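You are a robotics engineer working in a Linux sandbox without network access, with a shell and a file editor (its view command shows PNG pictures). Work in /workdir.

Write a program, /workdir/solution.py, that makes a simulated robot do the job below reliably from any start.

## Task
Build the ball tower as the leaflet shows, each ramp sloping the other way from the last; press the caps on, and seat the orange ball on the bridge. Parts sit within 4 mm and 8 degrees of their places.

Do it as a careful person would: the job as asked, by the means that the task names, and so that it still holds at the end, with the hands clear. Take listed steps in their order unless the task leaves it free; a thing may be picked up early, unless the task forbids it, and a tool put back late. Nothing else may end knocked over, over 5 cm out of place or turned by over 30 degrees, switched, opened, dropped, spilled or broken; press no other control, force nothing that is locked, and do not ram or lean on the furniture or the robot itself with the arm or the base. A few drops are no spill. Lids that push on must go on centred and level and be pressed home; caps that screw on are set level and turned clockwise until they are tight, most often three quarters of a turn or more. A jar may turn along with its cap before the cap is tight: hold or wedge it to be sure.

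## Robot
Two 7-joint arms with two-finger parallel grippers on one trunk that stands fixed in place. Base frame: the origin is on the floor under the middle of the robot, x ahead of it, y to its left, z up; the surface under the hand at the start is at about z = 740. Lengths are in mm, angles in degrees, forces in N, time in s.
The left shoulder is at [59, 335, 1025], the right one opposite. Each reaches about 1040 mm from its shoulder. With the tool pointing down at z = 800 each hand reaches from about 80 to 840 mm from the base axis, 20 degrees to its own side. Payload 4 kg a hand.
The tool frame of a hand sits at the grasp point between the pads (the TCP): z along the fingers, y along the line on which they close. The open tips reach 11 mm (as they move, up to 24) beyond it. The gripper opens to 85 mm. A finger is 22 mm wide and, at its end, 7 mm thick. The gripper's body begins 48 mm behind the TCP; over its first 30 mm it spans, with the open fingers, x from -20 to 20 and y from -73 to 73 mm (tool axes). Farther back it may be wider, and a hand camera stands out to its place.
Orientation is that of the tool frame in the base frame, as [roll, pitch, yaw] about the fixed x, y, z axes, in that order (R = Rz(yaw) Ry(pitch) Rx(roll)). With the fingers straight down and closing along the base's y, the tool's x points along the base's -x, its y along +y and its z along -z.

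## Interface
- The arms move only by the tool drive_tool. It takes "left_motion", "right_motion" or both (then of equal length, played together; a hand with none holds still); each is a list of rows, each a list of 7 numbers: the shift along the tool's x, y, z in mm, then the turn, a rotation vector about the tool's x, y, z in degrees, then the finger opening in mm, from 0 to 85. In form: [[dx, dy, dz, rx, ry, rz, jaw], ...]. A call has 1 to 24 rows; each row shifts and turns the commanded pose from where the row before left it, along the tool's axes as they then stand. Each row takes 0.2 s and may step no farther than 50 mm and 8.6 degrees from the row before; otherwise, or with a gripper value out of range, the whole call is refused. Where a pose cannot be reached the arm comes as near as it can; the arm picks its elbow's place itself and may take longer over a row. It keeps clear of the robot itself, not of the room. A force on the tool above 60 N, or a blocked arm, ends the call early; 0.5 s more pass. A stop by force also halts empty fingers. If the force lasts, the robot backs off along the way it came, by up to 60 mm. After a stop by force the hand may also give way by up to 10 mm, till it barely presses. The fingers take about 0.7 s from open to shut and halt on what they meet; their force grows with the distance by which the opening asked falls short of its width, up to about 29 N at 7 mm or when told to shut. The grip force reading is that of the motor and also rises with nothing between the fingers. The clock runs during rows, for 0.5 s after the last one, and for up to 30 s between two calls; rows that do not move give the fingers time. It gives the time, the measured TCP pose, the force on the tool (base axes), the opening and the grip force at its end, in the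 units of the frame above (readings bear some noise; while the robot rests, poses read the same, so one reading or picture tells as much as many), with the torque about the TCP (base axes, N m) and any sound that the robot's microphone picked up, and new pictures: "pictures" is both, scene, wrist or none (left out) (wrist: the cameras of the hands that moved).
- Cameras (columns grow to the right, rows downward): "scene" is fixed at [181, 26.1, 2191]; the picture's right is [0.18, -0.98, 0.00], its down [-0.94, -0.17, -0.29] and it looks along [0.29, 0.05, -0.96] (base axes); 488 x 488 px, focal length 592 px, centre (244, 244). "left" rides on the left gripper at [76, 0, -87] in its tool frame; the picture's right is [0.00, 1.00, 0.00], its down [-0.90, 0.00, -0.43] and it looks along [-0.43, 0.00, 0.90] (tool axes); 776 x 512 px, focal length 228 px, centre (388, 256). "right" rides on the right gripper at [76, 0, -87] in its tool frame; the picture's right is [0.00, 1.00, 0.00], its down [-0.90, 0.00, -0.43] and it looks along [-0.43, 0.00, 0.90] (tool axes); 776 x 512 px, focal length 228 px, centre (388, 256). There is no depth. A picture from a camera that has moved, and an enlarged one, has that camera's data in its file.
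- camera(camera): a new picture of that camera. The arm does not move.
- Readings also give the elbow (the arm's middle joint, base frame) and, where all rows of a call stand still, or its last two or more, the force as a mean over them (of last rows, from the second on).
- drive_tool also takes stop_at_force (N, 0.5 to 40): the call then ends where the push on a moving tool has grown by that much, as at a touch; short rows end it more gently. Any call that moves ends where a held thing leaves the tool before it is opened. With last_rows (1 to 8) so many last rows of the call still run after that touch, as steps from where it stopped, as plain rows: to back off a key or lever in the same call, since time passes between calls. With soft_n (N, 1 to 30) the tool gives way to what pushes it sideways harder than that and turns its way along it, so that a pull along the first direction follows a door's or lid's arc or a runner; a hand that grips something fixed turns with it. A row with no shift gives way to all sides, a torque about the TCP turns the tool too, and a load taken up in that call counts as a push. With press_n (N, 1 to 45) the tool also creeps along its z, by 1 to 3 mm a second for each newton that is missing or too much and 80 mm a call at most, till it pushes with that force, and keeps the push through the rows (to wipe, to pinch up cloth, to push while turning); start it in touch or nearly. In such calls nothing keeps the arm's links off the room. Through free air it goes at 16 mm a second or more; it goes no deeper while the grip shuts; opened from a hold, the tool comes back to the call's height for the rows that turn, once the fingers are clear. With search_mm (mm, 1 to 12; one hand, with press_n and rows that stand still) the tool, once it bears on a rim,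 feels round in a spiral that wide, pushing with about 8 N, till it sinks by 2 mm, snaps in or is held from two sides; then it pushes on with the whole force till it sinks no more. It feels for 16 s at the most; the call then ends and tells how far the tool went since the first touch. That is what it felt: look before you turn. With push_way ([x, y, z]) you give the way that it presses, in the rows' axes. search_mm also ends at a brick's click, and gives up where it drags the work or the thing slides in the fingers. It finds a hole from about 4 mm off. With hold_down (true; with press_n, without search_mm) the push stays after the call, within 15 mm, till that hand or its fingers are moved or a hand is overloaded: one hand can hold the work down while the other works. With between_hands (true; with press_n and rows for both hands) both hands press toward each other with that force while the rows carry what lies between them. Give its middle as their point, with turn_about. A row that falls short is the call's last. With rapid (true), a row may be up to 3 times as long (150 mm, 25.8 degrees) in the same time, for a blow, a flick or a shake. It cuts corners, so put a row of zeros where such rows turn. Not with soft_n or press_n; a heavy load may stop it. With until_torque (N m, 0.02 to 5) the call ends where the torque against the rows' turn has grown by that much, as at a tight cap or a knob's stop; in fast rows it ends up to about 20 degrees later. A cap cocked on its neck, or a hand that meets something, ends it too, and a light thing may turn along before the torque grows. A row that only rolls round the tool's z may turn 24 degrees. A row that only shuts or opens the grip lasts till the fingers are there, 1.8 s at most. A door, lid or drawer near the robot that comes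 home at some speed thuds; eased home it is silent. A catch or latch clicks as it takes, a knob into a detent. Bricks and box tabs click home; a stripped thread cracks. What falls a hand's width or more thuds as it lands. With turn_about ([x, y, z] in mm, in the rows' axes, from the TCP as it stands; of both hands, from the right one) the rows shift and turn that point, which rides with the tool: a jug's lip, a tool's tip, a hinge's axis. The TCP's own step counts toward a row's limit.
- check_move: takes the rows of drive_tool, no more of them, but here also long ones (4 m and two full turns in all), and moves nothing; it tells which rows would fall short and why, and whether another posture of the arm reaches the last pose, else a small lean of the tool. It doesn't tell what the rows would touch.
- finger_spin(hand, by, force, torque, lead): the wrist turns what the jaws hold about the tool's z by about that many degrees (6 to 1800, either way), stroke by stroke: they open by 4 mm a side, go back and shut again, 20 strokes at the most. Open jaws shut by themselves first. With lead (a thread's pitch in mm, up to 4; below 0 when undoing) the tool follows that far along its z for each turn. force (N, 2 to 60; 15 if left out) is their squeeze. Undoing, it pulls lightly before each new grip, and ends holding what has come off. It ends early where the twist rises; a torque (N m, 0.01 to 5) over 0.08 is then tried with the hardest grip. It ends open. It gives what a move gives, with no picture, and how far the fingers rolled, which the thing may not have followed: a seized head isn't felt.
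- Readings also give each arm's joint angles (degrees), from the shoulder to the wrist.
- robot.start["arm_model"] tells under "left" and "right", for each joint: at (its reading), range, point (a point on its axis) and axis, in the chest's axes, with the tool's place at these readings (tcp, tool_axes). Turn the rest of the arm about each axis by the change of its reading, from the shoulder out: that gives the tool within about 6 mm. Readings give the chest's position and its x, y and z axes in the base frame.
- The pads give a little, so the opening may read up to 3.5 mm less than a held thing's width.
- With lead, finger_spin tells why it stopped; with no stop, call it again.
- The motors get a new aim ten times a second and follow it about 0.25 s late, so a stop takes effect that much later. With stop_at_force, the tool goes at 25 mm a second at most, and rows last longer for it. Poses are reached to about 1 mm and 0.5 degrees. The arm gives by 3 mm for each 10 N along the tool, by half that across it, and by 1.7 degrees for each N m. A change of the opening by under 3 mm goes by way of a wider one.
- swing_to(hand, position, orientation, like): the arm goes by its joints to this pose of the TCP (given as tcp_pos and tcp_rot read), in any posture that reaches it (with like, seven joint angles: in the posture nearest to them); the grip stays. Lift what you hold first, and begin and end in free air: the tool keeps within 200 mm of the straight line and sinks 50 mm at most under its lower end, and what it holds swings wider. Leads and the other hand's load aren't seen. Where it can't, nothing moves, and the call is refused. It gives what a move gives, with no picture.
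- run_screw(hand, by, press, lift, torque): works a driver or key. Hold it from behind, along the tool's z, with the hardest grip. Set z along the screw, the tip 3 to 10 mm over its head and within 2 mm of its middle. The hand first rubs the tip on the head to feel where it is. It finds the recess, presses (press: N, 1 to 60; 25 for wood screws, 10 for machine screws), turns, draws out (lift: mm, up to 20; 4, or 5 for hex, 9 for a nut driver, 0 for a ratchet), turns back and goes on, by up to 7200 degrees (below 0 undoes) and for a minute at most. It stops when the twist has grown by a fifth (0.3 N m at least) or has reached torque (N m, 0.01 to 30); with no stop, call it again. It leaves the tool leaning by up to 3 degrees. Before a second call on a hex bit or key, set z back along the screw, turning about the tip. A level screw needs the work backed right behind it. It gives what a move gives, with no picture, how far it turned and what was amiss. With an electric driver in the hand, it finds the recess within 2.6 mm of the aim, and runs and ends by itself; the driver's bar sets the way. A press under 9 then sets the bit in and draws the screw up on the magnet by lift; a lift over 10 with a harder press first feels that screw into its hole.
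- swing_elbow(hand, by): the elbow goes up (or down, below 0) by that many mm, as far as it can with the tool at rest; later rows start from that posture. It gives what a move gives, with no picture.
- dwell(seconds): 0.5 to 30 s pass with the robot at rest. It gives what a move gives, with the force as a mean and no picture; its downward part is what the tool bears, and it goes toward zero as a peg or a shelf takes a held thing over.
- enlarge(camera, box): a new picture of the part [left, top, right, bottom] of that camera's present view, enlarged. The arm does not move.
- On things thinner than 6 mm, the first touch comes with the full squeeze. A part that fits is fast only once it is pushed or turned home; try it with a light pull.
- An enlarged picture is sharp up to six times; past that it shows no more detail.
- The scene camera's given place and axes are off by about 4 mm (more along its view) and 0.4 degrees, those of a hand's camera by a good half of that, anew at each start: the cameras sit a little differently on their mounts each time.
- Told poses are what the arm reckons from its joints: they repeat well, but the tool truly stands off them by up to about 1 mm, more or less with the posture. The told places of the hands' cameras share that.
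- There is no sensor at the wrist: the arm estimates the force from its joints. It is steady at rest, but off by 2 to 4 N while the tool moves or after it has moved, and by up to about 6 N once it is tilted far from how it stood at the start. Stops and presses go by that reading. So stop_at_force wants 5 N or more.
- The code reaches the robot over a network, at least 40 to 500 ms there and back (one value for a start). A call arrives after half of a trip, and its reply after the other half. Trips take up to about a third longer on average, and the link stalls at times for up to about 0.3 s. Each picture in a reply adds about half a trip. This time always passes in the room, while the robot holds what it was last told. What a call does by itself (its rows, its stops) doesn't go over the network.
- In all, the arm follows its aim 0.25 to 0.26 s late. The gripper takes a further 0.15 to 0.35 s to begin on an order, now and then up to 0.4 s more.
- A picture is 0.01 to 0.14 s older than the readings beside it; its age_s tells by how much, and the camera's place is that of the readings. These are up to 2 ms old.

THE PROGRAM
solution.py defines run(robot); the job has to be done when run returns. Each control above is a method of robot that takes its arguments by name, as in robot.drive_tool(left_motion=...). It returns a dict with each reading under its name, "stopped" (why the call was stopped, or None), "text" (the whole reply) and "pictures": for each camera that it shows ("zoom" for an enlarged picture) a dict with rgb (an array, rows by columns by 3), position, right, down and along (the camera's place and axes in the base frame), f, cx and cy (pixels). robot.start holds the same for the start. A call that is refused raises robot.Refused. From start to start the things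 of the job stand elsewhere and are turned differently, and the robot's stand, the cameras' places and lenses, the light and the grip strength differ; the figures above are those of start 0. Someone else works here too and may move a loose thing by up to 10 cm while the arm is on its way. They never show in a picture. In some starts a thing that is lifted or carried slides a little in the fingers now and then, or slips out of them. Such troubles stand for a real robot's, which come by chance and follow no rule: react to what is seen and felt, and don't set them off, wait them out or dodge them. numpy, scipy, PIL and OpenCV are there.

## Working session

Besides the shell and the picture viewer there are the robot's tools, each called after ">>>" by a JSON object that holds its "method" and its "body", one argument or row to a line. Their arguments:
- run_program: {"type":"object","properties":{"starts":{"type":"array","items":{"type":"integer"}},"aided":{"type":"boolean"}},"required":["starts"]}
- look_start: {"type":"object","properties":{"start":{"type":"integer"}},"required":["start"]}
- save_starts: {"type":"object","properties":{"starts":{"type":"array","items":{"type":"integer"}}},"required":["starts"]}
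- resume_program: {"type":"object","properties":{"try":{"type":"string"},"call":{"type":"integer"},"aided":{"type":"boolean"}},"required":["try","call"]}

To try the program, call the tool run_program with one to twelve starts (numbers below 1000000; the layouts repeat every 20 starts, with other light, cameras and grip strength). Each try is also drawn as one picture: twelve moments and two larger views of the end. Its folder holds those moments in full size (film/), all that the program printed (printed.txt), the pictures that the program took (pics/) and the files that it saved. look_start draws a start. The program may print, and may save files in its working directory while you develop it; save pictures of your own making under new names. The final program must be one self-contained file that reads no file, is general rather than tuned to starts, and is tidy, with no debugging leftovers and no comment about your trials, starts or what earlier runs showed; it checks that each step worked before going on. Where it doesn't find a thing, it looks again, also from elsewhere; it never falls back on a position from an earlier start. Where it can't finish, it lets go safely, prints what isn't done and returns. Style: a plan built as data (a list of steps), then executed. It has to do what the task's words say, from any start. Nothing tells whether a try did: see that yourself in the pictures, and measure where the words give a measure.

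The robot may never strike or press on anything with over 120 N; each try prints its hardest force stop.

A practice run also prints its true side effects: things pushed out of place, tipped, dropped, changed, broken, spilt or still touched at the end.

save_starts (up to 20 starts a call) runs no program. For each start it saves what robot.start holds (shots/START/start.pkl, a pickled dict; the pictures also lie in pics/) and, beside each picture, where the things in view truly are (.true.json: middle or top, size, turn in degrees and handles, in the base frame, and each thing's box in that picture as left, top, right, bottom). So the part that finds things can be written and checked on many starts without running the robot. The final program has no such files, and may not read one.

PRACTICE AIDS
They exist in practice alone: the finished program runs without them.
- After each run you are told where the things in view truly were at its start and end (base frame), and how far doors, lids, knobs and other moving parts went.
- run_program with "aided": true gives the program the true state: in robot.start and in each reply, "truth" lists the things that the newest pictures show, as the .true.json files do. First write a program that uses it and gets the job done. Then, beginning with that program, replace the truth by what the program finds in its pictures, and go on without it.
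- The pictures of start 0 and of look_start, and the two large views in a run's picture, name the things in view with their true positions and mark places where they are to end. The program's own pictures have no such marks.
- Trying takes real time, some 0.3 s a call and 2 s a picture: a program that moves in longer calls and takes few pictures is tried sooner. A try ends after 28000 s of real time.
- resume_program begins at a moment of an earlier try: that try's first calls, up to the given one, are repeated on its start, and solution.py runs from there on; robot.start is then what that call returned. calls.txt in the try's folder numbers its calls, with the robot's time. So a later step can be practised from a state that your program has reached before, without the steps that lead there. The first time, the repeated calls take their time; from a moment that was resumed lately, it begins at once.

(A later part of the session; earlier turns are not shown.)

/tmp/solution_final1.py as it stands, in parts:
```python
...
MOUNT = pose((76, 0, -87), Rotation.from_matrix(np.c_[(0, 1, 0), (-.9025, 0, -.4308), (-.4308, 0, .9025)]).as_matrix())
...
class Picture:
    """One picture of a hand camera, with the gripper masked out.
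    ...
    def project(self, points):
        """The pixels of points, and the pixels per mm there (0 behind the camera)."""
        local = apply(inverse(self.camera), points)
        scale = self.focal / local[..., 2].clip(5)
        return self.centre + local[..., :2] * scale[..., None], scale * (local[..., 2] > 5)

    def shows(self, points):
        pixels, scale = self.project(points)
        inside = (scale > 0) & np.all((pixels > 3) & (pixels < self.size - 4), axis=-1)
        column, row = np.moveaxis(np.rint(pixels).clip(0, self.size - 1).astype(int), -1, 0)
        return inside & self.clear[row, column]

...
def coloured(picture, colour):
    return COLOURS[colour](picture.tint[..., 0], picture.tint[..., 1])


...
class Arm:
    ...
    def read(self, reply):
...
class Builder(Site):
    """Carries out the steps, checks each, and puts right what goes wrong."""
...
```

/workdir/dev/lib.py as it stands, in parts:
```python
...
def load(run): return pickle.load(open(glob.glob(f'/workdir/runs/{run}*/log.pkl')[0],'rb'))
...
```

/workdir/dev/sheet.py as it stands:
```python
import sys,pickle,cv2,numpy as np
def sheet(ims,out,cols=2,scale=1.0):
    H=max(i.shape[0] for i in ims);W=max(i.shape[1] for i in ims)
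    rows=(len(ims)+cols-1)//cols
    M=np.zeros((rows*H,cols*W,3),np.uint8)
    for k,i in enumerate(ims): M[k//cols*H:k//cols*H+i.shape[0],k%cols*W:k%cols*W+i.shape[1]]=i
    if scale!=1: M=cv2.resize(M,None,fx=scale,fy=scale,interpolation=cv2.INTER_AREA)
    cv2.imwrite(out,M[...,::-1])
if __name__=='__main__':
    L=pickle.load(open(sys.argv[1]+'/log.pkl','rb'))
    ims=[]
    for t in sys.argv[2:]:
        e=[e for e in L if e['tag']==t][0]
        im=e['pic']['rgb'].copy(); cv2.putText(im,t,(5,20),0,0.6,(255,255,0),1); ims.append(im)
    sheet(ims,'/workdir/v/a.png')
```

View /workdir/v/ends.png

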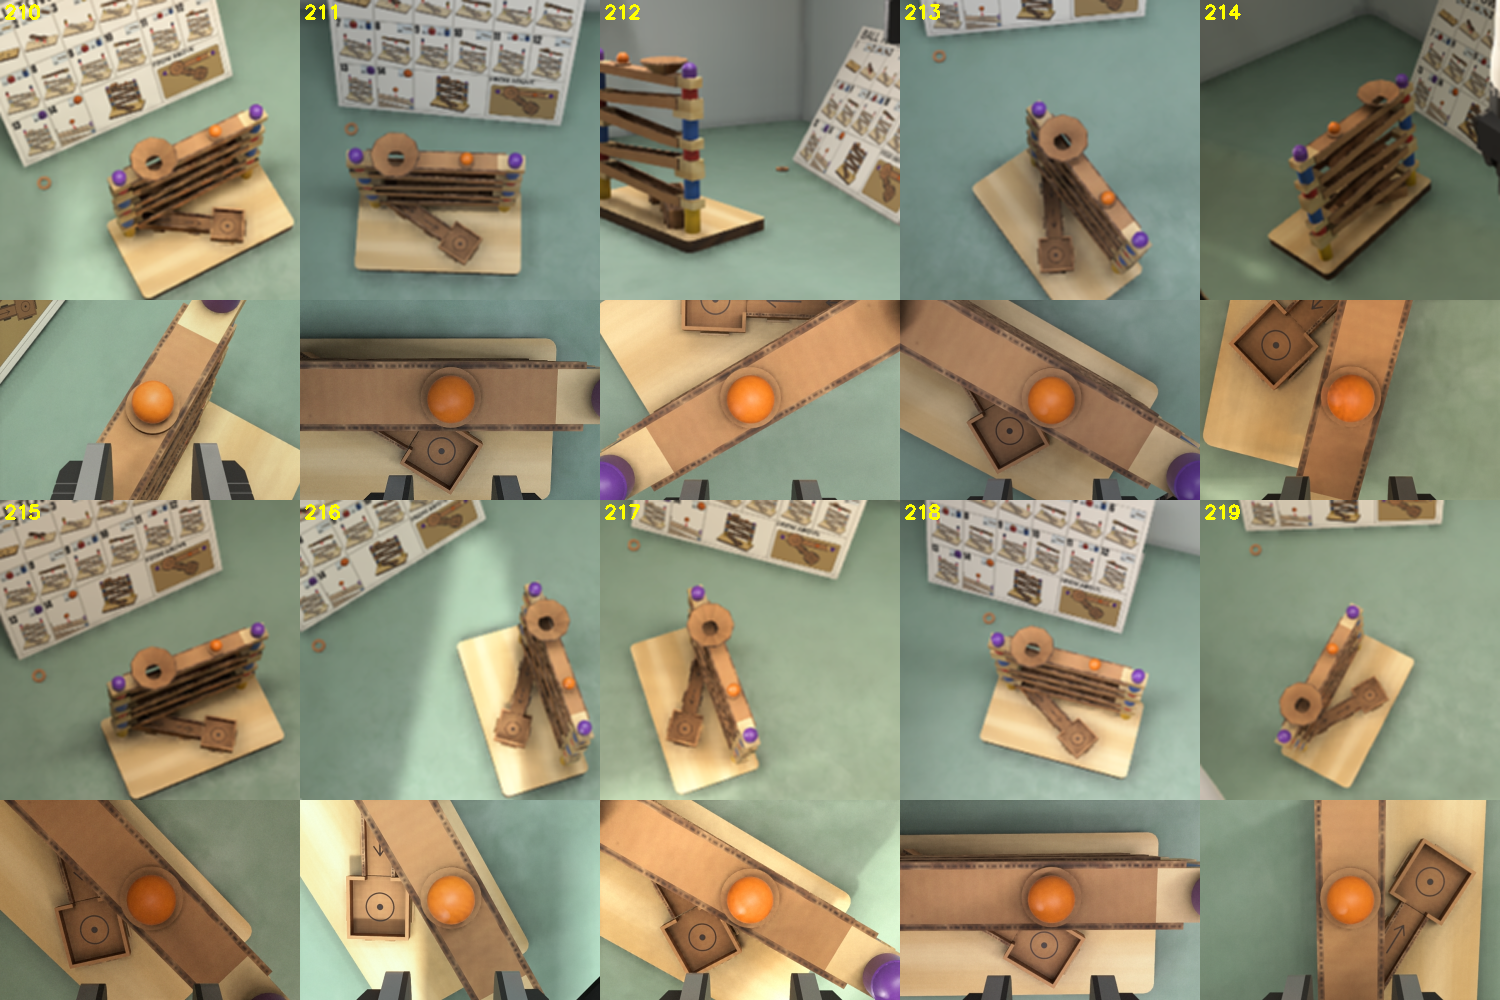

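View /workdir/v/b.png

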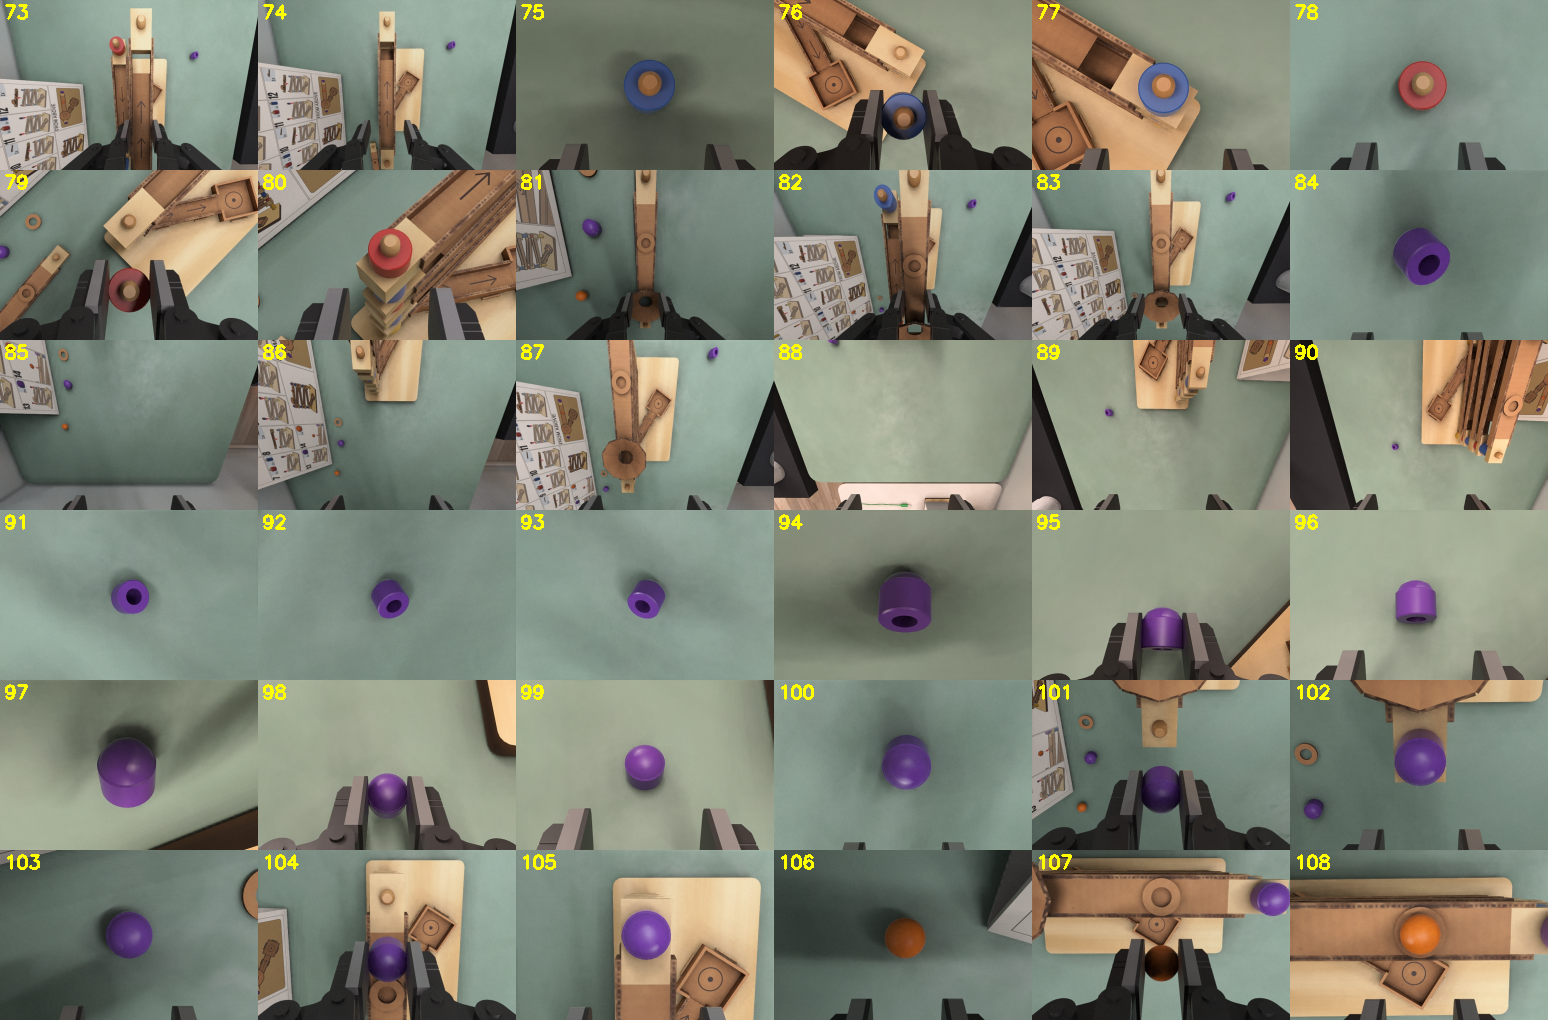

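>>> {"method": "run_program", "body": {
  "starts": [4020,17341,52962,88103,123464,250785,371906,468227,590048,733369]
}}

```text
start 4020: the program ran to its end; ended at 1011 s after 446 calls; force stops 0; side effects: none; picture: runs/030_start4020/film.png
truly, at the start (base frame, mm): tower base middle [557.0, 115.0, 755.0], turned -90.0 degrees; run-out middle [684.0, 91.0, 754.0], turned -98.0 degrees; catch pad middle [418.0, 192.0, 749.0], turned -82.0 degrees; yellow pillar middle [435.0, -31.0, 764.0], turned -87.0 degrees; yellow pillar middle [730.0, -214.0, 764.0], turned 157.0 degrees; tower ramp middle [418.0, 427.0, 759.0], turned 56.0 degrees; blue pillar middle [713.0, -360.0, 760.0], turned 102.0 degrees; red pillar middle [376.0, 11.0, 753.0], turned 123.0 degrees; tower ramp middle [507.0, -184.0, 759.0], turned -88.0 degrees; blue pillar middle [664.0, -141.0, 760.0], turned 32.0 degrees; red pillar middle [825.0, -244.0, 753.0], turned -25.0 degrees; tower ramp middle [550.0, 455.0, 759.0], turned -89.0 degrees; blue pillar middle [755.0, -130.0, 760.0], turned 99.0 degrees; red pillar middle [399.0, -156.0, 753.0], turned 159.0 degrees; tower ramp middle [588.0, -215.0, 759.0], turned -86.0 degrees; blue pillar middle [681.0, -217.0, 760.0], turned -69.0 degrees
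truly, at the end (base frame, mm): tower base middle [574.0, 170.0, 755.0], turned -90.0 degrees; run-out middle [594.0, 208.0, 774.0], turned 58.0 degrees; catch pad middle [547.0, 131.0, 769.0], turned -122.0 degrees; yellow pillar middle [620.0, 284.0, 784.0], turned -102.0 degrees; yellow pillar middle [619.0, 54.0, 784.0], turned 156.0 degrees; tower ramp middle [619.0, 169.0, 904.0], turned -90.0 degrees; blue pillar middle [618.0, 54.0, 963.0], turned 117.0 degrees; red pillar middle [619.0, 53.0, 926.0], turned 105.0 degrees; tower ramp middle [619.0, 169.0, 948.0], turned 90.0 degrees; blue pillar middle [620.0, 284.0, 832.0], turned 32.0 degrees; tower ramp middle [619.0, 169.0, 817.0], turned -90.0 degrees; blue pillar middle [619.0, 283.0, 919.0], turned 98.0 degrees; red pillar middle [619.0, 54.0, 839.0], turned 144.0 degrees; tower ramp middle [619.0, 169.0, 861.0], turned 90.0 degrees; blue pillar middle [618.0, 54.0, 875.0], turned -70.0 degrees; funnel bridge middle [619.0, 169.0, 990.0], turned -90.0 degrees
Setback: the seat of the catch pad is not where it was.
The tower stands, with its caps on and the ball on the bridge.

start 17341: the program ran to its end; ended at 852 s after 386 calls; force stops 0; side effects: none; picture: runs/030_start17341/film.png
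truly, at the start (base frame, mm): tower base middle [557.0, 115.0, 755.0], turned -90.0 degrees; run-out middle [707.0, 141.0, 754.0], turned -33.0 degrees; catch pad middle [733.0, 3.0, 749.0], turned -170.0 degrees; yellow pillar middle [683.0, -403.0, 764.0], turned -63.0 degrees; yellow pillar middle [737.0, -277.0, 764.0], turned 102.0 degrees; tower ramp middle [464.0, 457.0, 759.0], turned -91.0 degrees; blue pillar middle [480.0, -203.0, 760.0], turned 66.0 degrees; red pillar middle [689.0, -142.0, 753.0], turned -117.0 degrees; tower ramp middle [527.0, -239.0, 759.0], turned -91.0 degrees; blue pillar middle [384.0, -162.0, 760.0], turned -144.0 degrees; red pillar middle [637.0, -344.0, 753.0], turned -36.0 degrees; tower ramp middle [562.0, 471.0, 759.0], turned -84.0 degrees; blue pillar middle [850.0, -241.0, 760.0], turned -136.0 degrees; red pillar middle [626.0, -193.0, 753.0], turned 31.0 degrees; tower ramp middle [572.0, -200.0, 759.0], turned 90.0 degrees; blue pillar middle [738.0, -88.0, 760.0], turned 57.0 degrees
truly, at the end (base frame, mm): tower base middle [557.0, 115.0, 755.0], turned -90.0 degrees; run-out middle [577.0, 154.0, 774.0], turned 58.0 degrees; catch pad middle [529.0, 77.0, 769.0], turned -122.0 degrees; yellow pillar middle [602.0, 0.0, 784.0], turned -64.0 degrees; yellow pillar middle [602.0, 230.0, 784.0], turned 131.0 degrees; tower ramp middle [602.0, 115.0, 904.0], turned -90.0 degrees; blue pillar middle [603.0, 0.0, 875.0], turned 66.0 degrees; red pillar middle [603.0, 0.0, 839.0], turned -102.0 degrees; tower ramp middle [602.0, 115.0, 948.0], turned 90.0 degrees; blue pillar middle [602.0, 230.0, 832.0], turned -143.0 degrees; red pillar middle [603.0, 0.0, 926.0], turned -35.0 degrees; tower ramp middle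 [602.0, 115.0, 817.0], turned -90.0 degrees; blue pillar middle [601.0, 230.0, 919.0], turned -122.0 degrees; red pillar middle [602.0, 230.0, 882.0], turned 1.0 degrees; tower ramp middle [602.0, 115.0, 861.0], turned 90.0 degrees; blue pillar middle [603.0, 0.0, 963.0], turned 57.0 degrees
The tower stands, with its caps on and the ball on the bridge.

start 52962: the program ran to its end; ended at 1345 s after 520 calls; force stops 0; side effects: none; picture: runs/030_start52962/film.png
truly, at the start (base frame, mm): tower base middle [449.0, 59.0, 755.0], turned -2.0 degrees; run-out middle [646.0, -250.0, 754.0], turned -76.0 degrees; catch pad middle [705.0, -123.0, 749.0], turned -155.0 degrees; yellow pillar middle [516.0, -505.0, 764.0], turned -135.0 degrees; yellow pillar middle [702.0, -363.0, 764.0], turned -53.0 degrees; tower ramp middle [445.0, 312.0, 759.0], turned -114.0 degrees; blue pillar middle [363.0, -63.0, 760.0], turned 127.0 degrees; red pillar middle [665.0, -492.0, 753.0], turned -174.0 degrees; tower ramp middle [512.0, -276.0, 759.0], turned -93.0 degrees; blue pillar middle [633.0, -111.0, 760.0], turned -171.0 degrees; red pillar middle [293.0, -221.0, 753.0], turned 90.0 degrees; tower ramp middle [571.0, 302.0, 759.0], turned -86.0 degrees; blue pillar middle [716.0, -229.0, 760.0], turned -117.0 degrees; red pillar middle [635.0, 46.0, 753.0], turned 63.0 degrees; tower ramp middle [577.0, -180.0, 759.0], turned 87.0 degrees; blue pillar middle [333.0, -292.0, 760.0], turned -34.0 degrees
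truly, at the end (base frame, mm): tower base middle [449.0, 59.0, 755.0], turned -2.0 degrees; run-out middle [412.0, 82.0, 774.0], turned 146.0 degrees; catch pad middle [486.0, 32.0, 769.0], turned -34.0 degrees; yellow pillar middle [566.0, 100.0, 784.0], turned -123.0 degrees; yellow pillar middle [336.0, 109.0, 784.0], turned -55.0 degrees; tower ramp middle [450.0, 104.0, 948.0], turned 178.0 degrees; blue pillar middle [335.0, 108.0, 832.0], turned 124.0 degrees; red pillar middle [334.0, 109.0, 970.0], turned -173.0 degrees; tower ramp middle [450.0, 104.0, 817.0], turned -2.0 degrees; blue pillar middle [564.0, 100.0, 875.0], turned -173.0 degrees; red pillar middle [335.0, 109.0, 882.0], turned 134.0 degrees; tower ramp middle [449.0, 105.0, 904.0], turned -2.0 degrees; blue pillar middle [334.0, 108.0, 919.0], turned -103.0 degrees; red pillar middle [564.0, 100.0, 926.0], turned 90.0 degrees; tower ramp middle [450.0, 104.0, 861.0], turned 178.0 degrees; blue pillar middle [564.0, 101.0, 963.0], turned -36.0 degrees
Setback: the right arm stopped: stopped in row 11 (right hand): the held thing left the tool; the commanded pose is now the measured one.
Setback: the cap is not where it was.
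The tower stands, with its caps on and the ball on the bridge.

start 88103: the program ran to its end; ended at 1063 s after 416 calls; force stops 0; side effects: none; picture: runs/030_start88103/film.png
truly, at the start (base frame, mm): tower base middle [557.0, -85.0, 755.0], turned -90.0 degrees; run-out middle [681.0, -15.0, 754.0], turned -86.0 degrees; catch pad middle [796.0, -369.0, 749.0], turned 148.0 degrees; yellow pillar middle [631.0, -377.0, 764.0], turned 5.0 degrees; yellow pillar middle [647.0, -335.0, 764.0], turned 164.0 degrees; tower ramp middle [351.0, 76.0, 759.0], turned 111.0 degrees; blue pillar middle [374.0, -339.0, 760.0], turned -107.0 degrees; red pillar middle [743.0, -203.0, 753.0], turned 152.0 degrees; tower ramp middle [513.0, -374.0, 759.0], turned -96.0 degrees; blue pillar middle [726.0, -433.0, 760.0], turned 177.0 degrees; red pillar middle [649.0, -503.0, 753.0], turned 136.0 degrees; tower ramp middle [554.0, 270.0, 759.0], turned -73.0 degrees; blue pillar middle [438.0, -263.0, 760.0], turned 135.0 degrees; red pillar middle [687.0, -220.0, 753.0], turned 28.0 degrees; tower ramp middle [572.0, -400.0, 759.0], turned 90.0 degrees; blue pillar middle [671.0, -396.0, 760.0], turned -1.0 degrees
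truly, at the end (base frame, mm): tower base middle [557.0, -85.0, 755.0], turned -90.0 degrees; run-out middle [578.0, -47.0, 774.0], turned 58.0 degrees; catch pad middle [530.0, -123.0, 769.0], turned -122.0 degrees; yellow pillar middle [602.0, -200.0, 784.0], turned 5.0 degrees; yellow pillar middle [602.0, 31.0, 784.0], turned -165.0 degrees; tower ramp middle [602.0, -84.0, 861.0], turned 90.0 degrees; blue pillar middle [602.0, -199.0, 963.0], turned -106.0 degrees; red pillar middle [602.0, 31.0, 970.0], turned 153.0 degrees; tower ramp middle [602.0, -85.0, 817.0], turned -90.0 degrees; blue pillar middle [602.0, -199.0, 875.0], turned 177.0 degrees; red pillar middle [602.0, -200.0, 839.0], turned 152.0 degrees; tower ramp middle [602.0, -84.0, 948.0], turned 90.0 degrees; blue pillar middle [602.0, 31.0, 919.0], turned 136.0 degrees; tower ramp middle [602.0, -84.0, 904.0], turned -90.0 degrees; blue pillar middle [602.0, 30.0, 832.0], turned -1.0 degrees; red pillar middle [603.0, -199.0, 926.0], turned 35.0 degrees
Setback: the right arm stopped: stopped in row 14 (right hand): the held thing left the tool; the commanded pose is now the measured one.
Setback: the right arm stopped: stopped in row 21 (right hand): the held thing left the tool; the commanded pose is now the measured one.
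The tower stands, with its caps on and the ball on the bridge.

start 123464: the program ran to its end; ended at 181 s after 104 calls; force stops 0; side effects: none; picture: runs/030_start123464/film.png
truly, at the start (base frame, mm): tower base middle [557.0, 115.0, 755.0], turned -90.0 degrees; run-out middle [416.0, 112.0, 754.0], turned -112.0 degrees; catch pad middle [829.0, -162.0, 749.0], turned -95.0 degrees; yellow pillar middle [468.0, -85.0, 764.0], turned 60.0 degrees; yellow pillar middle [805.0, -240.0, 764.0], turned 101.0 degrees; tower ramp middle [492.0, 465.0, 759.0], turned 84.0 degrees; blue pillar middle [534.0, -164.0, 760.0], turned 133.0 degrees; red pillar middle [565.0, -359.0, 753.0], turned -63.0 degrees; tower ramp middle [371.0, -305.0, 759.0], turned -25.0 degrees; blue pillar middle [418.0, -157.0, 760.0], turned -159.0 degrees; red pillar middle [720.0, -227.0, 753.0], turned -123.0 degrees; tower ramp middle [574.0, 456.0, 759.0], turned -91.0 degrees; blue pillar middle [721.0, 143.0, 760.0], turned -178.0 degrees; red pillar middle [701.0, 81.0, 753.0], turned 137.0 degrees; tower ramp middle [613.0, -182.0, 759.0], turned 103.0 degrees; blue pillar middle [480.0, -160.0, 760.0], turned -49.0 degrees
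truly, at the end (base frame, mm): tower base middle [557.0, 115.0, 755.0], turned -90.0 degrees; run-out middle [416.0, 112.0, 754.0], turned -112.0 degrees; catch pad middle [829.0, -162.0, 749.0], turned -95.0 degrees; yellow pillar middle [468.0, -85.0, 764.0], turned 60.0 degrees; yellow pillar middle [805.0, -240.0, 764.0], turned 101.0 degrees; tower ramp middle [492.0, 465.0, 759.0], turned 84.0 degrees; blue pillar middle [534.0, -164.0, 760.0], turned 133.0 degrees; red pillar middle [565.0, -359.0, 753.0], turned -63.0 degrees; tower ramp middle [371.0, -305.0, 759.0], turned -25.0 degrees; blue pillar middle [418.0, -157.0, 760.0], turned -159.0 degrees; red pillar middle [720.0, -227.0, 753.0], turned -123.0 degrees; tower ramp middle [574.0, 456.0, 759.0], turned -91.0 degrees; blue pillar middle [721.0, 143.0, 760.0], turned -178.0 degrees; red pillar middle [701.0, 81.0, 753.0], turned 137.0 degrees; tower ramp middle [613.0, -182.0, 759.0], turned 103.0 degrees; blue pillar middle [480.0, -160.0, 760.0], turned -49.0 degrees
Setback: the base is not to be seen.
Setback: the base is not to be seen.
Setback: the base is not to be seen.
Setback: the base is not to be seen.
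Setback: the leaflet is not to be seen.
Setback: the base is not to be seen.
Not done: base (step 1), catch pad (step 2), run-out (step 2), yellow pillar (step 3), yellow pillar (step 3), ramp (step 4), blue pillar (step 5), red pillar (step 5), ramp (step 6), blue pillar (step 7), red pillar (step 7), ramp (step 8), blue pillar (step 9), red pillar (step 9), ramp (step 10), blue pillar (step 11), red pillar (step 11), bridge (step 12), cap (step 13), cap (step 13), ball (step 14).

start 250785: the program ran to its end; ended at 965 s after 406 calls; force stops 0; side effects: none; picture: runs/030_start250785/film.png
truly, at the start (base frame, mm): tower base middle [557.0, 15.0, 755.0], turned -90.0 degrees; run-out middle [686.0, -24.0, 754.0], turned 89.0 degrees; catch pad middle [869.0, -323.0, 749.0], turned -86.0 degrees; yellow pillar middle [436.0, 71.0, 764.0], turned -125.0 degrees; yellow pillar middle [730.0, -320.0, 764.0], turned 64.0 degrees; tower ramp middle [515.0, 359.0, 759.0], turned -91.0 degrees; blue pillar middle [357.0, -223.0, 760.0], turned -87.0 degrees; red pillar middle [458.0, -485.0, 753.0], turned 170.0 degrees; tower ramp middle [482.0, -308.0, 759.0], turned -93.0 degrees; blue pillar middle [721.0, -158.0, 760.0], turned 141.0 degrees; red pillar middle [596.0, -515.0, 753.0], turned 52.0 degrees; tower ramp middle [581.0, 318.0, 759.0], turned -88.0 degrees; blue pillar middle [747.0, -244.0, 760.0], turned 50.0 degrees; red pillar middle [790.0, -328.0, 753.0], turned -22.0 degrees; tower ramp middle [618.0, -309.0, 759.0], turned 120.0 degrees; blue pillar middle [646.0, -506.0, 760.0], turned 163.0 degrees
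truly, at the end (base frame, mm): tower base middle [557.0, 15.0, 755.0], turned -90.0 degrees; run-out middle [576.0, 53.0, 774.0], turned 58.0 degrees; catch pad middle [529.0, -23.0, 769.0], turned -122.0 degrees; yellow pillar middle [602.0, 130.0, 784.0], turned -140.0 degrees; yellow pillar middle [602.0, -100.0, 784.0], turned 65.0 degrees; tower ramp middle [602.0, 14.0, 904.0], turned -90.0 degrees; blue pillar middle [602.0, 130.0, 832.0], turned -88.0 degrees; red pillar middle [602.0, -100.0, 839.0], turned -175.0 degrees; tower ramp middle [602.0, 14.0, 948.0], turned 90.0 degrees; blue pillar middle [601.0, 129.0, 919.0], turned 141.0 degrees; red pillar middle [602.0, -101.0, 926.0], turned 52.0 degrees; tower ramp middle [602.0, 14.0, 817.0], turned -90.0 degrees; blue pillar middle [602.0, -100.0, 963.0], turned 50.0 degrees; red pillar middle [602.0, 129.0, 882.0], turned -6.0 degrees; tower ramp middle [602.0, 14.0, 861.0], turned 90.0 degrees; blue pillar middle [602.0, -101.0, 875.0], turned 164.0 degrees
Setback: the ramp is not where it was.
The tower stands, with its caps on and the ball on the bridge.

start 371906: the program ran to its end; ended at 759 s after 368 calls; force stops 0; side effects: none; picture: runs/030_start371906/film.png
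truly, at the start (base frame, mm): tower base middle [567.0, 120.0, 755.0], turned -89.0 degrees; run-out middle [718.0, 219.0, 754.0], turned -120.0 degrees; catch pad middle [720.0, 89.0, 749.0], turned 49.0 degrees; yellow pillar middle [719.0, -334.0, 764.0], turned -84.0 degrees; yellow pillar middle [732.0, -273.0, 764.0], turned 80.0 degrees; tower ramp middle [358.0, 254.0, 759.0], turned -43.0 degrees; blue pillar middle [326.0, -98.0, 760.0], turned -117.0 degrees; red pillar middle [450.0, -325.0, 753.0], turned -105.0 degrees; tower ramp middle [526.0, -180.0, 759.0], turned -91.0 degrees; blue pillar middle [781.0, -184.0, 760.0], turned -78.0 degrees; red pillar middle [373.0, -231.0, 753.0], turned 119.0 degrees; tower ramp middle [522.0, 476.0, 759.0], turned -91.0 degrees; blue pillar middle [860.0, -144.0, 760.0], turned -142.0 degrees; red pillar middle [911.0, -193.0, 753.0], turned 22.0 degrees; tower ramp middle [606.0, -227.0, 759.0], turned 104.0 degrees; blue pillar middle [695.0, -140.0, 760.0], turned 49.0 degrees
truly, at the end (base frame, mm): tower base middle [567.0, 120.0, 755.0], turned -89.0 degrees; run-out middle [587.0, 158.0, 774.0], turned 59.0 degrees; catch pad middle [540.0, 82.0, 769.0], turned -121.0 degrees; yellow pillar middle [613.0, 5.0, 784.0], turned -83.0 degrees; yellow pillar middle [611.0, 235.0, 784.0], turned 96.0 degrees; tower ramp middle [612.0, 120.0, 904.0], turned -89.0 degrees; blue pillar middle [611.0, 235.0, 832.0], turned -116.0 degrees; red pillar middle [613.0, 5.0, 926.0], turned -133.0 degrees; tower ramp middle [612.0, 121.0, 861.0], turned 91.0 degrees; blue pillar middle [611.0, 235.0, 919.0], turned -78.0 degrees; red pillar middle [613.0, 5.0, 839.0], turned 120.0 degrees; tower ramp middle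 [612.0, 120.0, 817.0], turned -89.0 degrees; blue pillar middle [613.0, 5.0, 963.0], turned -126.0 degrees; tower ramp middle [612.0, 120.0, 948.0], turned 91.0 degrees; blue pillar middle [613.0, 6.0, 875.0], turned 50.0 degrees; red pillar middle [611.0, 236.0, 882.0], turned -159.0 degrees
The tower stands, with its caps on and the ball on the bridge.

start 468227: the program ran to its end; ended at 821 s after 351 calls; force stops 0; side effects: none; picture: runs/030_start468227/film.png
truly, at the start (base frame, mm): tower base middle [481.0, 10.0, 755.0], turned -43.0 degrees; run-out middle [737.0, 41.0, 754.0], turned 86.0 degrees; catch pad middle [626.0, -316.0, 749.0], turned 50.0 degrees; yellow pillar middle [652.0, -390.0, 764.0], turned -8.0 degrees; yellow pillar middle [763.0, -456.0, 764.0], turned -82.0 degrees; tower ramp middle [396.0, 343.0, 759.0], turned 109.0 degrees; blue pillar middle [819.0, -267.0, 760.0], turned 51.0 degrees; red pillar middle [683.0, -89.0, 753.0], turned 29.0 degrees; tower ramp middle [391.0, -365.0, 759.0], turned 53.0 degrees; blue pillar middle [624.0, -217.0, 760.0], turned 90.0 degrees; red pillar middle [468.0, -180.0, 753.0], turned -119.0 degrees; tower ramp middle [536.0, 348.0, 759.0], turned -98.0 degrees; blue pillar middle [678.0, -37.0, 760.0], turned 74.0 degrees; red pillar middle [765.0, -351.0, 753.0], turned -134.0 degrees; tower ramp middle [522.0, -292.0, 759.0], turned 91.0 degrees; blue pillar middle [607.0, -437.0, 760.0], turned -149.0 degrees
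truly, at the end (base frame, mm): tower base middle [481.0, 10.0, 755.0], turned -43.0 degrees; run-out middle [468.0, 50.0, 774.0], turned 105.0 degrees; catch pad middle [491.0, -37.0, 769.0], turned -75.0 degrees; yellow pillar middle [429.0, 121.0, 784.0], turned -23.0 degrees; yellow pillar middle [596.0, -37.0, 784.0], turned -80.0 degrees; tower ramp middle [513.0, 42.0, 861.0], turned 136.0 degrees; blue pillar middle [430.0, 121.0, 919.0], turned 68.0 degrees; red pillar middle [430.0, 122.0, 882.0], turned 32.0 degrees; tower ramp middle [513.0, 42.0, 948.0], turned 136.0 degrees; blue pillar middle [429.0, 121.0, 832.0], turned 91.0 degrees; red pillar middle [596.0, -37.0, 839.0], turned -120.0 degrees; tower ramp middle [512.0, 42.0, 817.0], turned -43.0 degrees; blue pillar middle [596.0, -38.0, 963.0], turned 120.0 degrees; red pillar middle [596.0, -37.0, 926.0], turned -146.0 degrees; tower ramp middle [513.0, 42.0, 904.0], turned -44.0 degrees; blue pillar middle [596.0, -37.0, 875.0], turned -148.0 degrees
The tower stands, with its caps on and the ball on the bridge.

start 590048: the program ran to its end; ended at 733 s after 357 calls; force stops 0; side effects: none; picture: runs/030_start590048/film.png
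truly, at the start (base frame, mm): tower base middle [497.0, 48.0, 755.0], turned 179.0 degrees; run-out middle [709.0, 55.0, 754.0], turned -92.0 degrees; catch pad middle [703.0, -58.0, 749.0], turned -21.0 degrees; yellow pillar middle [635.0, -152.0, 764.0], turned -66.0 degrees; yellow pillar middle [599.0, -98.0, 764.0], turned -26.0 degrees; tower ramp middle [391.0, 271.0, 759.0], turned 15.0 degrees; blue pillar middle [477.0, -329.0, 760.0], turned -112.0 degrees; red pillar middle [715.0, -193.0, 753.0], turned -101.0 degrees; tower ramp middle [551.0, -491.0, 759.0], turned -175.0 degrees; blue pillar middle [669.0, -412.0, 760.0], turned -91.0 degrees; red pillar middle [770.0, -528.0, 753.0], turned 85.0 degrees; tower ramp middle [579.0, 365.0, 759.0], turned -88.0 degrees; blue pillar middle [667.0, -221.0, 760.0], turned 18.0 degrees; red pillar middle [386.0, -200.0, 753.0], turned -148.0 degrees; tower ramp middle [568.0, -307.0, 759.0], turned 82.0 degrees; blue pillar middle [688.0, -350.0, 760.0], turned 87.0 degrees
truly, at the end (base frame, mm): tower base middle [497.0, 48.0, 755.0], turned 179.0 degrees; run-out middle [535.0, 27.0, 774.0], turned -33.0 degrees; catch pad middle [459.0, 76.0, 769.0], turned 147.0 degrees; yellow pillar middle [611.0, 1.0, 784.0], turned -65.0 degrees; yellow pillar middle [381.0, 5.0, 784.0], turned -27.0 degrees; tower ramp middle [496.0, 2.0, 948.0], turned -1.0 degrees; blue pillar middle [381.0, 4.0, 963.0], turned -112.0 degrees; red pillar middle [610.0, 0.0, 882.0], turned -102.0 degrees; tower ramp middle [496.0, 3.0, 817.0], turned 179.0 degrees; blue pillar middle [611.0, 0.0, 919.0], turned -93.0 degrees; red pillar middle [611.0, 0.0, 970.0], turned 129.0 degrees; tower ramp middle [496.0, 2.0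, 904.0], turned 179.0 degrees; blue pillar middle [611.0, 0.0, 832.0], turned 17.0 degrees; red pillar middle [381.0, 5.0, 839.0], turned -120.0 degrees; tower ramp middle [496.0, 2.0, 861.0], turned -1.0 degrees; blue pillar middle [381.0, 4.0, 875.0], turned 102.0 degrees
Setback: the catch pad is not where it was.
The tower stands, with its caps on and the ball on the bridge.

start 733369: the program ran to its end; ended at 882 s after 362 calls; force stops 0; side effects: none; picture: runs/030_start733369/film.png
truly, at the start (base frame, mm): tower base middle [477.0, 16.0, 755.0], turned -6.0 degrees; run-out middle [712.0, 136.0, 754.0], turned 111.0 degrees; catch pad middle [685.0, -8.0, 749.0], turned 70.0 degrees; yellow pillar middle [817.0, -324.0, 764.0], turned -126.0 degrees; yellow pillar middle [419.0, -144.0, 764.0], turned -152.0 degrees; tower ramp middle [516.0, 188.0, 759.0], turned 0.0 degrees; blue pillar middle [683.0, -238.0, 760.0], turned 8.0 degrees; red pillar middle [681.0, -432.0, 753.0], turned 48.0 degrees; tower ramp middle [511.0, -259.0, 759.0], turned -90.0 degrees; blue pillar middle [420.0, -238.0, 760.0], turned 112.0 degrees; red pillar middle [643.0, -190.0, 753.0], turned -9.0 degrees; tower ramp middle [515.0, 404.0, 759.0], turned -93.0 degrees; blue pillar middle [730.0, -288.0, 760.0], turned -89.0 degrees; red pillar middle [787.0, -229.0, 753.0], turned -119.0 degrees; tower ramp middle [564.0, -227.0, 759.0], turned 93.0 degrees; blue pillar middle [677.0, -116.0, 760.0], turned -174.0 degrees
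truly, at the end (base frame, mm): tower base middle [477.0, 16.0, 755.0], turned -6.0 degrees; run-out middle [441.0, 40.0, 774.0], turned 143.0 degrees; catch pad middle [512.0, -15.0, 769.0], turned -37.0 degrees; yellow pillar middle [596.0, 49.0, 784.0], turned -116.0 degrees; yellow pillar middle [367.0, 71.0, 784.0], turned -140.0 degrees; tower ramp middle [482.0, 60.0, 861.0], turned 175.0 degrees; blue pillar middle [367.0, 71.0, 832.0], turned 18.0 degrees; red pillar middle [367.0, 71.0, 882.0], turned 44.0 degrees; tower ramp middle [481.0, 60.0, 948.0], turned 175.0 degrees; blue pillar middle [596.0, 50.0, 875.0], turned 122.0 degrees; red pillar middle [596.0, 49.0, 926.0], turned 4.0 degrees; tower ramp middle [482.0, 60.0, 904.0], turned -5.0 degrees; blue pillar middle [596.0, 49.0, 963.0], turned -78.0 degrees; tower ramp middle [482.0, 60.0, 817.0], turned -5.0 degrees; blue pillar middle [367.0, 71.0, 919.0], turned -164.0 degrees; red pillar middle [596.0, 49.0, 839.0], turned -63.0 degrees
The tower stands, with its caps on and the ball on the bridge.
```

```bash
cd /workdir && python3 - <<'E'
import glob,cv2,numpy as np
d='/workdir/runs/030_start123464'
ps=sorted(glob.glob(d+'/pics/*.png'),key=lambda f:int(f.split('/')[-1].split('_')[0]))
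print(len(ps),[p.split('/')[-1] for p in ps[:12]])
T=[]
for p in ps[:9]:
    a=cv2.resize(cv2.imread(p),(516,340),interpolation=cv2.INTER_AREA); cv2.putText(a,p.split('/')[-1],(4,18),0,0.6,(0,255,255),2); T.append(a)
cv2.imwrite('/workdir/v/b.png',np.vstack([np.hstack(T[i:i+3]) for i in range(0,9,3)]))
E
```

```text
39 ['000_scene.png', '000_left.png', '000_right.png', '005_zoom.png', '008_zoom.png', '010_zoom.png', '014_zoom.png', '017_zoom.png', '019_zoom.png', '027_zoom.png', '030_zoom.png', '032_zoom.png']
```

View /workdir/v/b.png

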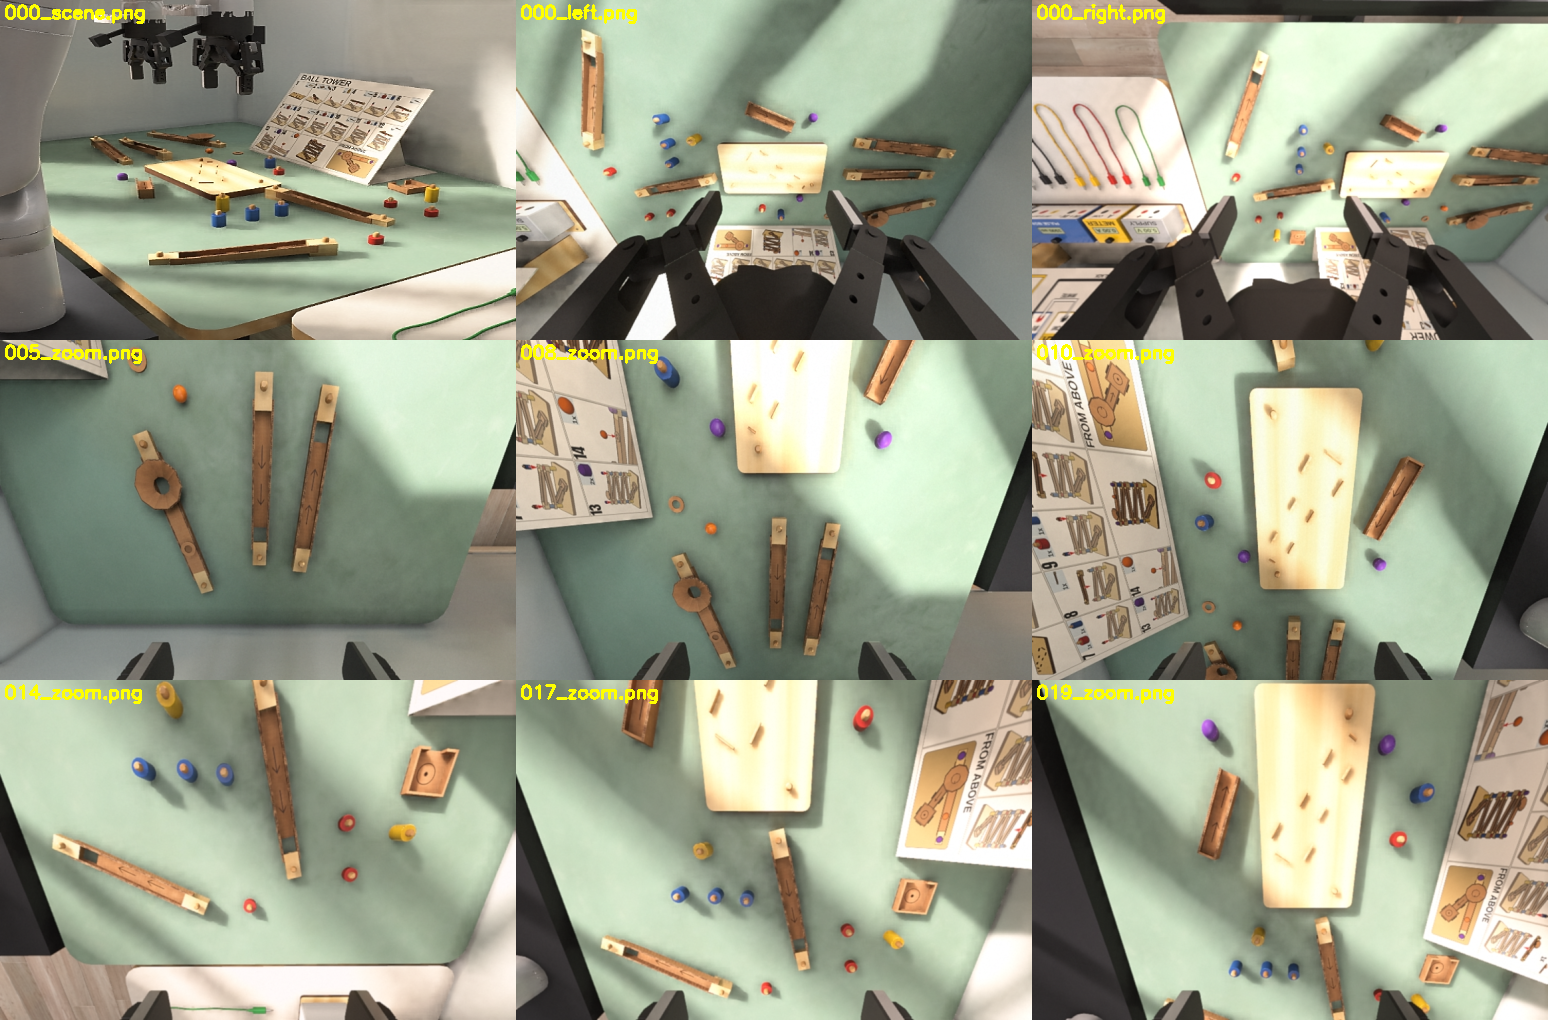

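>>> {"method": "save_starts", "body": {
  "starts": [123464]
}}

```text
shots/123464: start.pkl, pics/000_scene.true.json, pics/000_right.true.json, pics/000_left.true.json
```

```bash
cd /workdir && cat > dev/sun.py <<'E'
exec(open('/workdir/dev/lib.py').read())
def site_of(s):
    class R: start=pickle.load(open(f'/workdir/shots/{s}/start.pkl','rb'))
    return Builder(R)
def zooms(d,B,hands):
    ps=sorted(glob.glob(d+'/pics/*zoom*.png'),key=lambda f:int(f.split('/')[-1].split('_')[0]))
    P=[]
    for f,h in zip(ps,hands):
        j=json.load(open(f[:-3]+'json')); j['rgb']=cv2.imread(f)[...,::-1]
        P.append(Picture(j,MOUNT,85,B.arms[h].table_tint))
    return P
E
cat > /tmp/t.py <<'E'
exec(open('/workdir/dev/sun.py').read())
B=site_of(123464); P=zooms('/workdir/runs/030_start123464',B,[0,0,0,1,1,1])
print([a.table_tint for a in B.arms],B.room.far,B.room.right,B.room.left)
for p in P[1:3]+P[4:]:
    for name,pt in dict(base1=(520,60,760),base2=(530,200,760),base3=(590,100,760),sun=(330,250,740),sun2=(450,40,740),shade=(700,330,740)).items():
        if p.shows(np.array([pt],float))[0]:
            u,v=np.rint(p.project(np.array(pt,float))[0]).astype(int); print(name,p.rgb[v,u],p.tint[v,u])
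    print()
T=[]
for p in P:
    m=p.rgb.copy(); m[coloured(p,'wood')]=(255,0,255); T.append(cv2.resize(m,(516,340))[...,::-1])
cv2.imwrite('/workdir/v/b.png',np.vstack([np.hstack(T[:3]),np.hstack(T[3:])]))
E
python3 /tmp/t.py; ls shots | wc -l; du -sh shots runs; df -h /workdir | tail -1
```

```text
[array([-0.11, -0.14], dtype=float32), array([-0.08, -0.14], dtype=float32)] 1000.0 -482.0 710.0
base2 [254 254 255] [0.11 0.14]
sun [225 249 220] [0.01 0.02]
shade [121 135 117] [0.01 0.  ]

base1 [252 253 225] [0.11 0.03]
base2 [251 251 217] [ 0.11 -0.  ]
base3 [252 251 210] [ 0.12 -0.03]
sun [192 218 189] [-0.01  0.  ]
sun2 [166 184 157] [ 0.02 -0.01]
shade [ 92 102  87] [ 0.01 -0.01]

base1 [255 255 237] [0.08 0.07]
base3 [255 255 221] [0.08 0.01]
sun2 [182 196 168] [ 0.01 -0.01]

base1 [255 255 229] [0.08 0.03]
base2 [254 254 216] [ 0.08 -0.01]
base3 [255 255 221] [ 0.08 -0.  ]
sun [204 220 191] [0. 0.]
sun2 [179 193 164] [ 0.01 -0.01]

62
271M	shots
11G	runs
/dev/vda        252G   13G   69G  16% /
```

View /workdir/v/b.png

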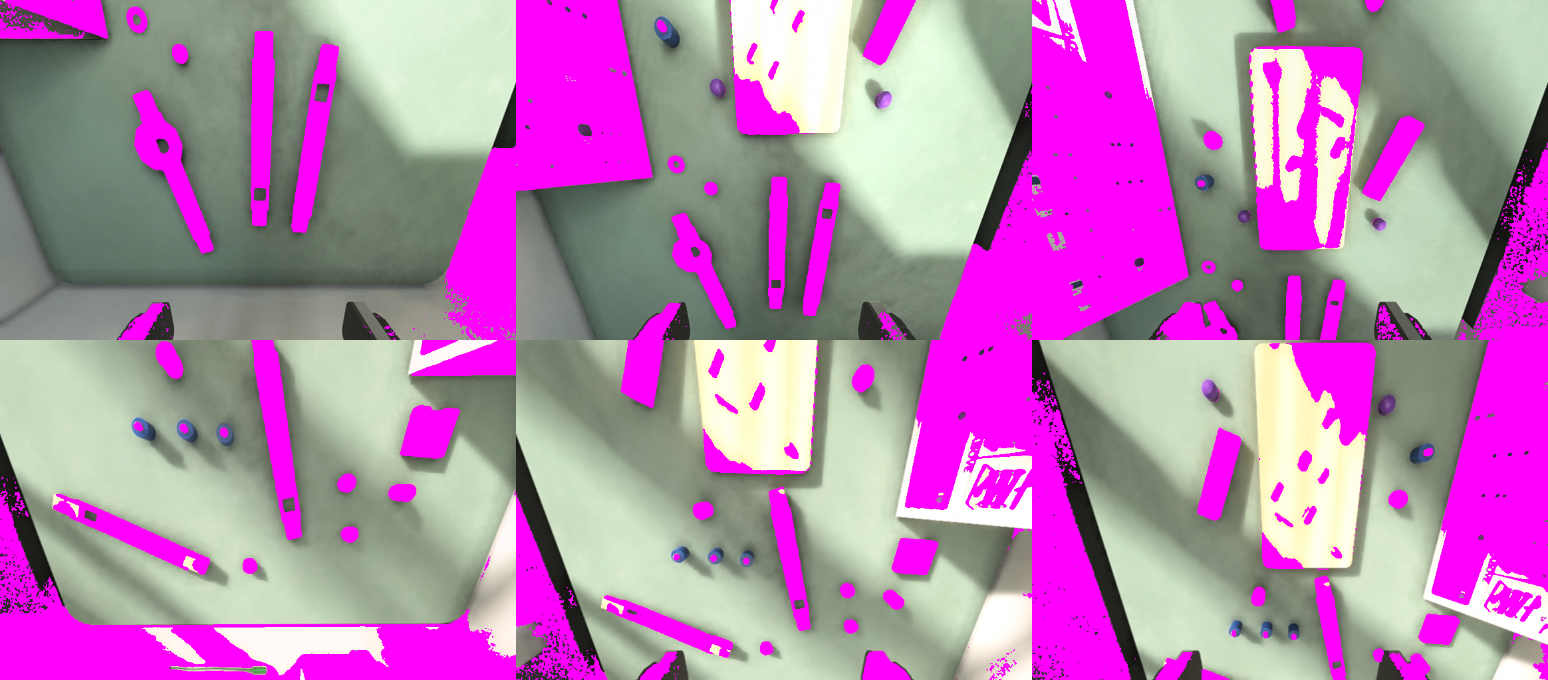

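>>> {"method": "save_starts", "body": {
  "starts": [300,301,302,303,304,305,306,307,308,309,310,311,312,313,314,315,316,317,318,319]
}}

```text
shots/300: start.pkl, pics/000_scene.true.json, pics/000_right.true.json, pics/000_left.true.json
shots/301: start.pkl, pics/000_scene.true.json, pics/000_right.true.json, pics/000_left.true.json
shots/302: start.pkl, pics/000_scene.true.json, pics/000_right.true.json, pics/000_left.true.json
shots/303: start.pkl, pics/000_scene.true.json, pics/000_right.true.json, pics/000_left.true.json
shots/304: start.pkl, pics/000_scene.true.json, pics/000_right.true.json, pics/000_left.true.json
shots/305: start.pkl, pics/000_scene.true.json, pics/000_right.true.json, pics/000_left.true.json
shots/306: start.pkl, pics/000_scene.true.json, pics/000_right.true.json, pics/000_left.true.json
shots/307: start.pkl, pics/000_scene.true.json, pics/000_right.true.json, pics/000_left.true.json
shots/308: start.pkl, pics/000_scene.true.json, pics/000_right.true.json, pics/000_left.true.json
shots/309: start.pkl, pics/000_scene.true.json, pics/000_right.true.json, pics/000_left.true.json
shots/310: start.pkl, pics/000_scene.true.json, pics/000_right.true.json, pics/000_left.true.json
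shots/311: start.pkl, pics/000_scene.true.json, pics/000_right.true.json, pics/000_left.true.json
shots/312: start.pkl, pics/000_scene.true.json, pics/000_right.true.json, pics/000_left.true.json
shots/313: start.pkl, pics/000_scene.true.json, pics/000_right.true.json, pics/000_left.true.json
shots/314: start.pkl, pics/000_scene.true.json, pics/000_right.true.json, pics/000_left.true.json
shots/315: start.pkl, pics/000_scene.true.json, pics/000_right.true.json, pics/000_left.true.json
shots/316: start.pkl, pics/000_scene.true.json, pics/000_right.true.json, pics/000_left.true.json
shots/317: start.pkl, pics/000_scene.true.json, pics/000_right.true.json, pics/000_left.true.json
shots/318: start.pkl, pics/000_scene.true.json, pics/000_right.true.json, pics/000_left.true.json
shots/319: start.pkl, pics/000_scene.true.json, pics/000_right.true.json, pics/000_left.true.json
```

>>> {"method": "save_starts", "body": {
  "starts": [320,321,322,323,324,325,326,327,328,329,330,331,332,333,334,335,336,337,338,339]
}}

```text
shots/320: start.pkl, pics/000_scene.true.json, pics/000_right.true.json, pics/000_left.true.json
shots/321: start.pkl, pics/000_scene.true.json, pics/000_right.true.json, pics/000_left.true.json
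shots/322: start.pkl, pics/000_scene.true.json, pics/000_right.true.json, pics/000_left.true.json
shots/323: start.pkl, pics/000_scene.true.json, pics/000_right.true.json, pics/000_left.true.json
shots/324: start.pkl, pics/000_scene.true.json, pics/000_right.true.json, pics/000_left.true.json
shots/325: start.pkl, pics/000_scene.true.json, pics/000_right.true.json, pics/000_left.true.json
shots/326: start.pkl, pics/000_scene.true.json, pics/000_right.true.json, pics/000_left.true.json
shots/327: start.pkl, pics/000_scene.true.json, pics/000_right.true.json, pics/000_left.true.json
shots/328: start.pkl, pics/000_scene.true.json, pics/000_right.true.json, pics/000_left.true.json
shots/329: start.pkl, pics/000_scene.true.json, pics/000_right.true.json, pics/000_left.true.json
shots/330: start.pkl, pics/000_scene.true.json, pics/000_right.true.json, pics/000_left.true.json
shots/331: start.pkl, pics/000_scene.true.json, pics/000_right.true.json, pics/000_left.true.json
shots/332: start.pkl, pics/000_scene.true.json, pics/000_right.true.json, pics/000_left.true.json
shots/333: start.pkl, pics/000_scene.true.json, pics/000_right.true.json, pics/000_left.true.json
shots/334: start.pkl, pics/000_scene.true.json, pics/000_right.true.json, pics/000_left.true.json
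shots/335: start.pkl, pics/000_scene.true.json, pics/000_right.true.json, pics/000_left.true.json
shots/336: start.pkl, pics/000_scene.true.json, pics/000_right.true.json, pics/000_left.true.json
shots/337: start.pkl, pics/000_scene.true.json, pics/000_right.true.json, pics/000_left.true.json
shots/338: start.pkl, pics/000_scene.true.json, pics/000_right.true.json, pics/000_left.true.json
shots/339: start.pkl, pics/000_scene.true.json, pics/000_right.true.json, pics/000_left.true.json
```

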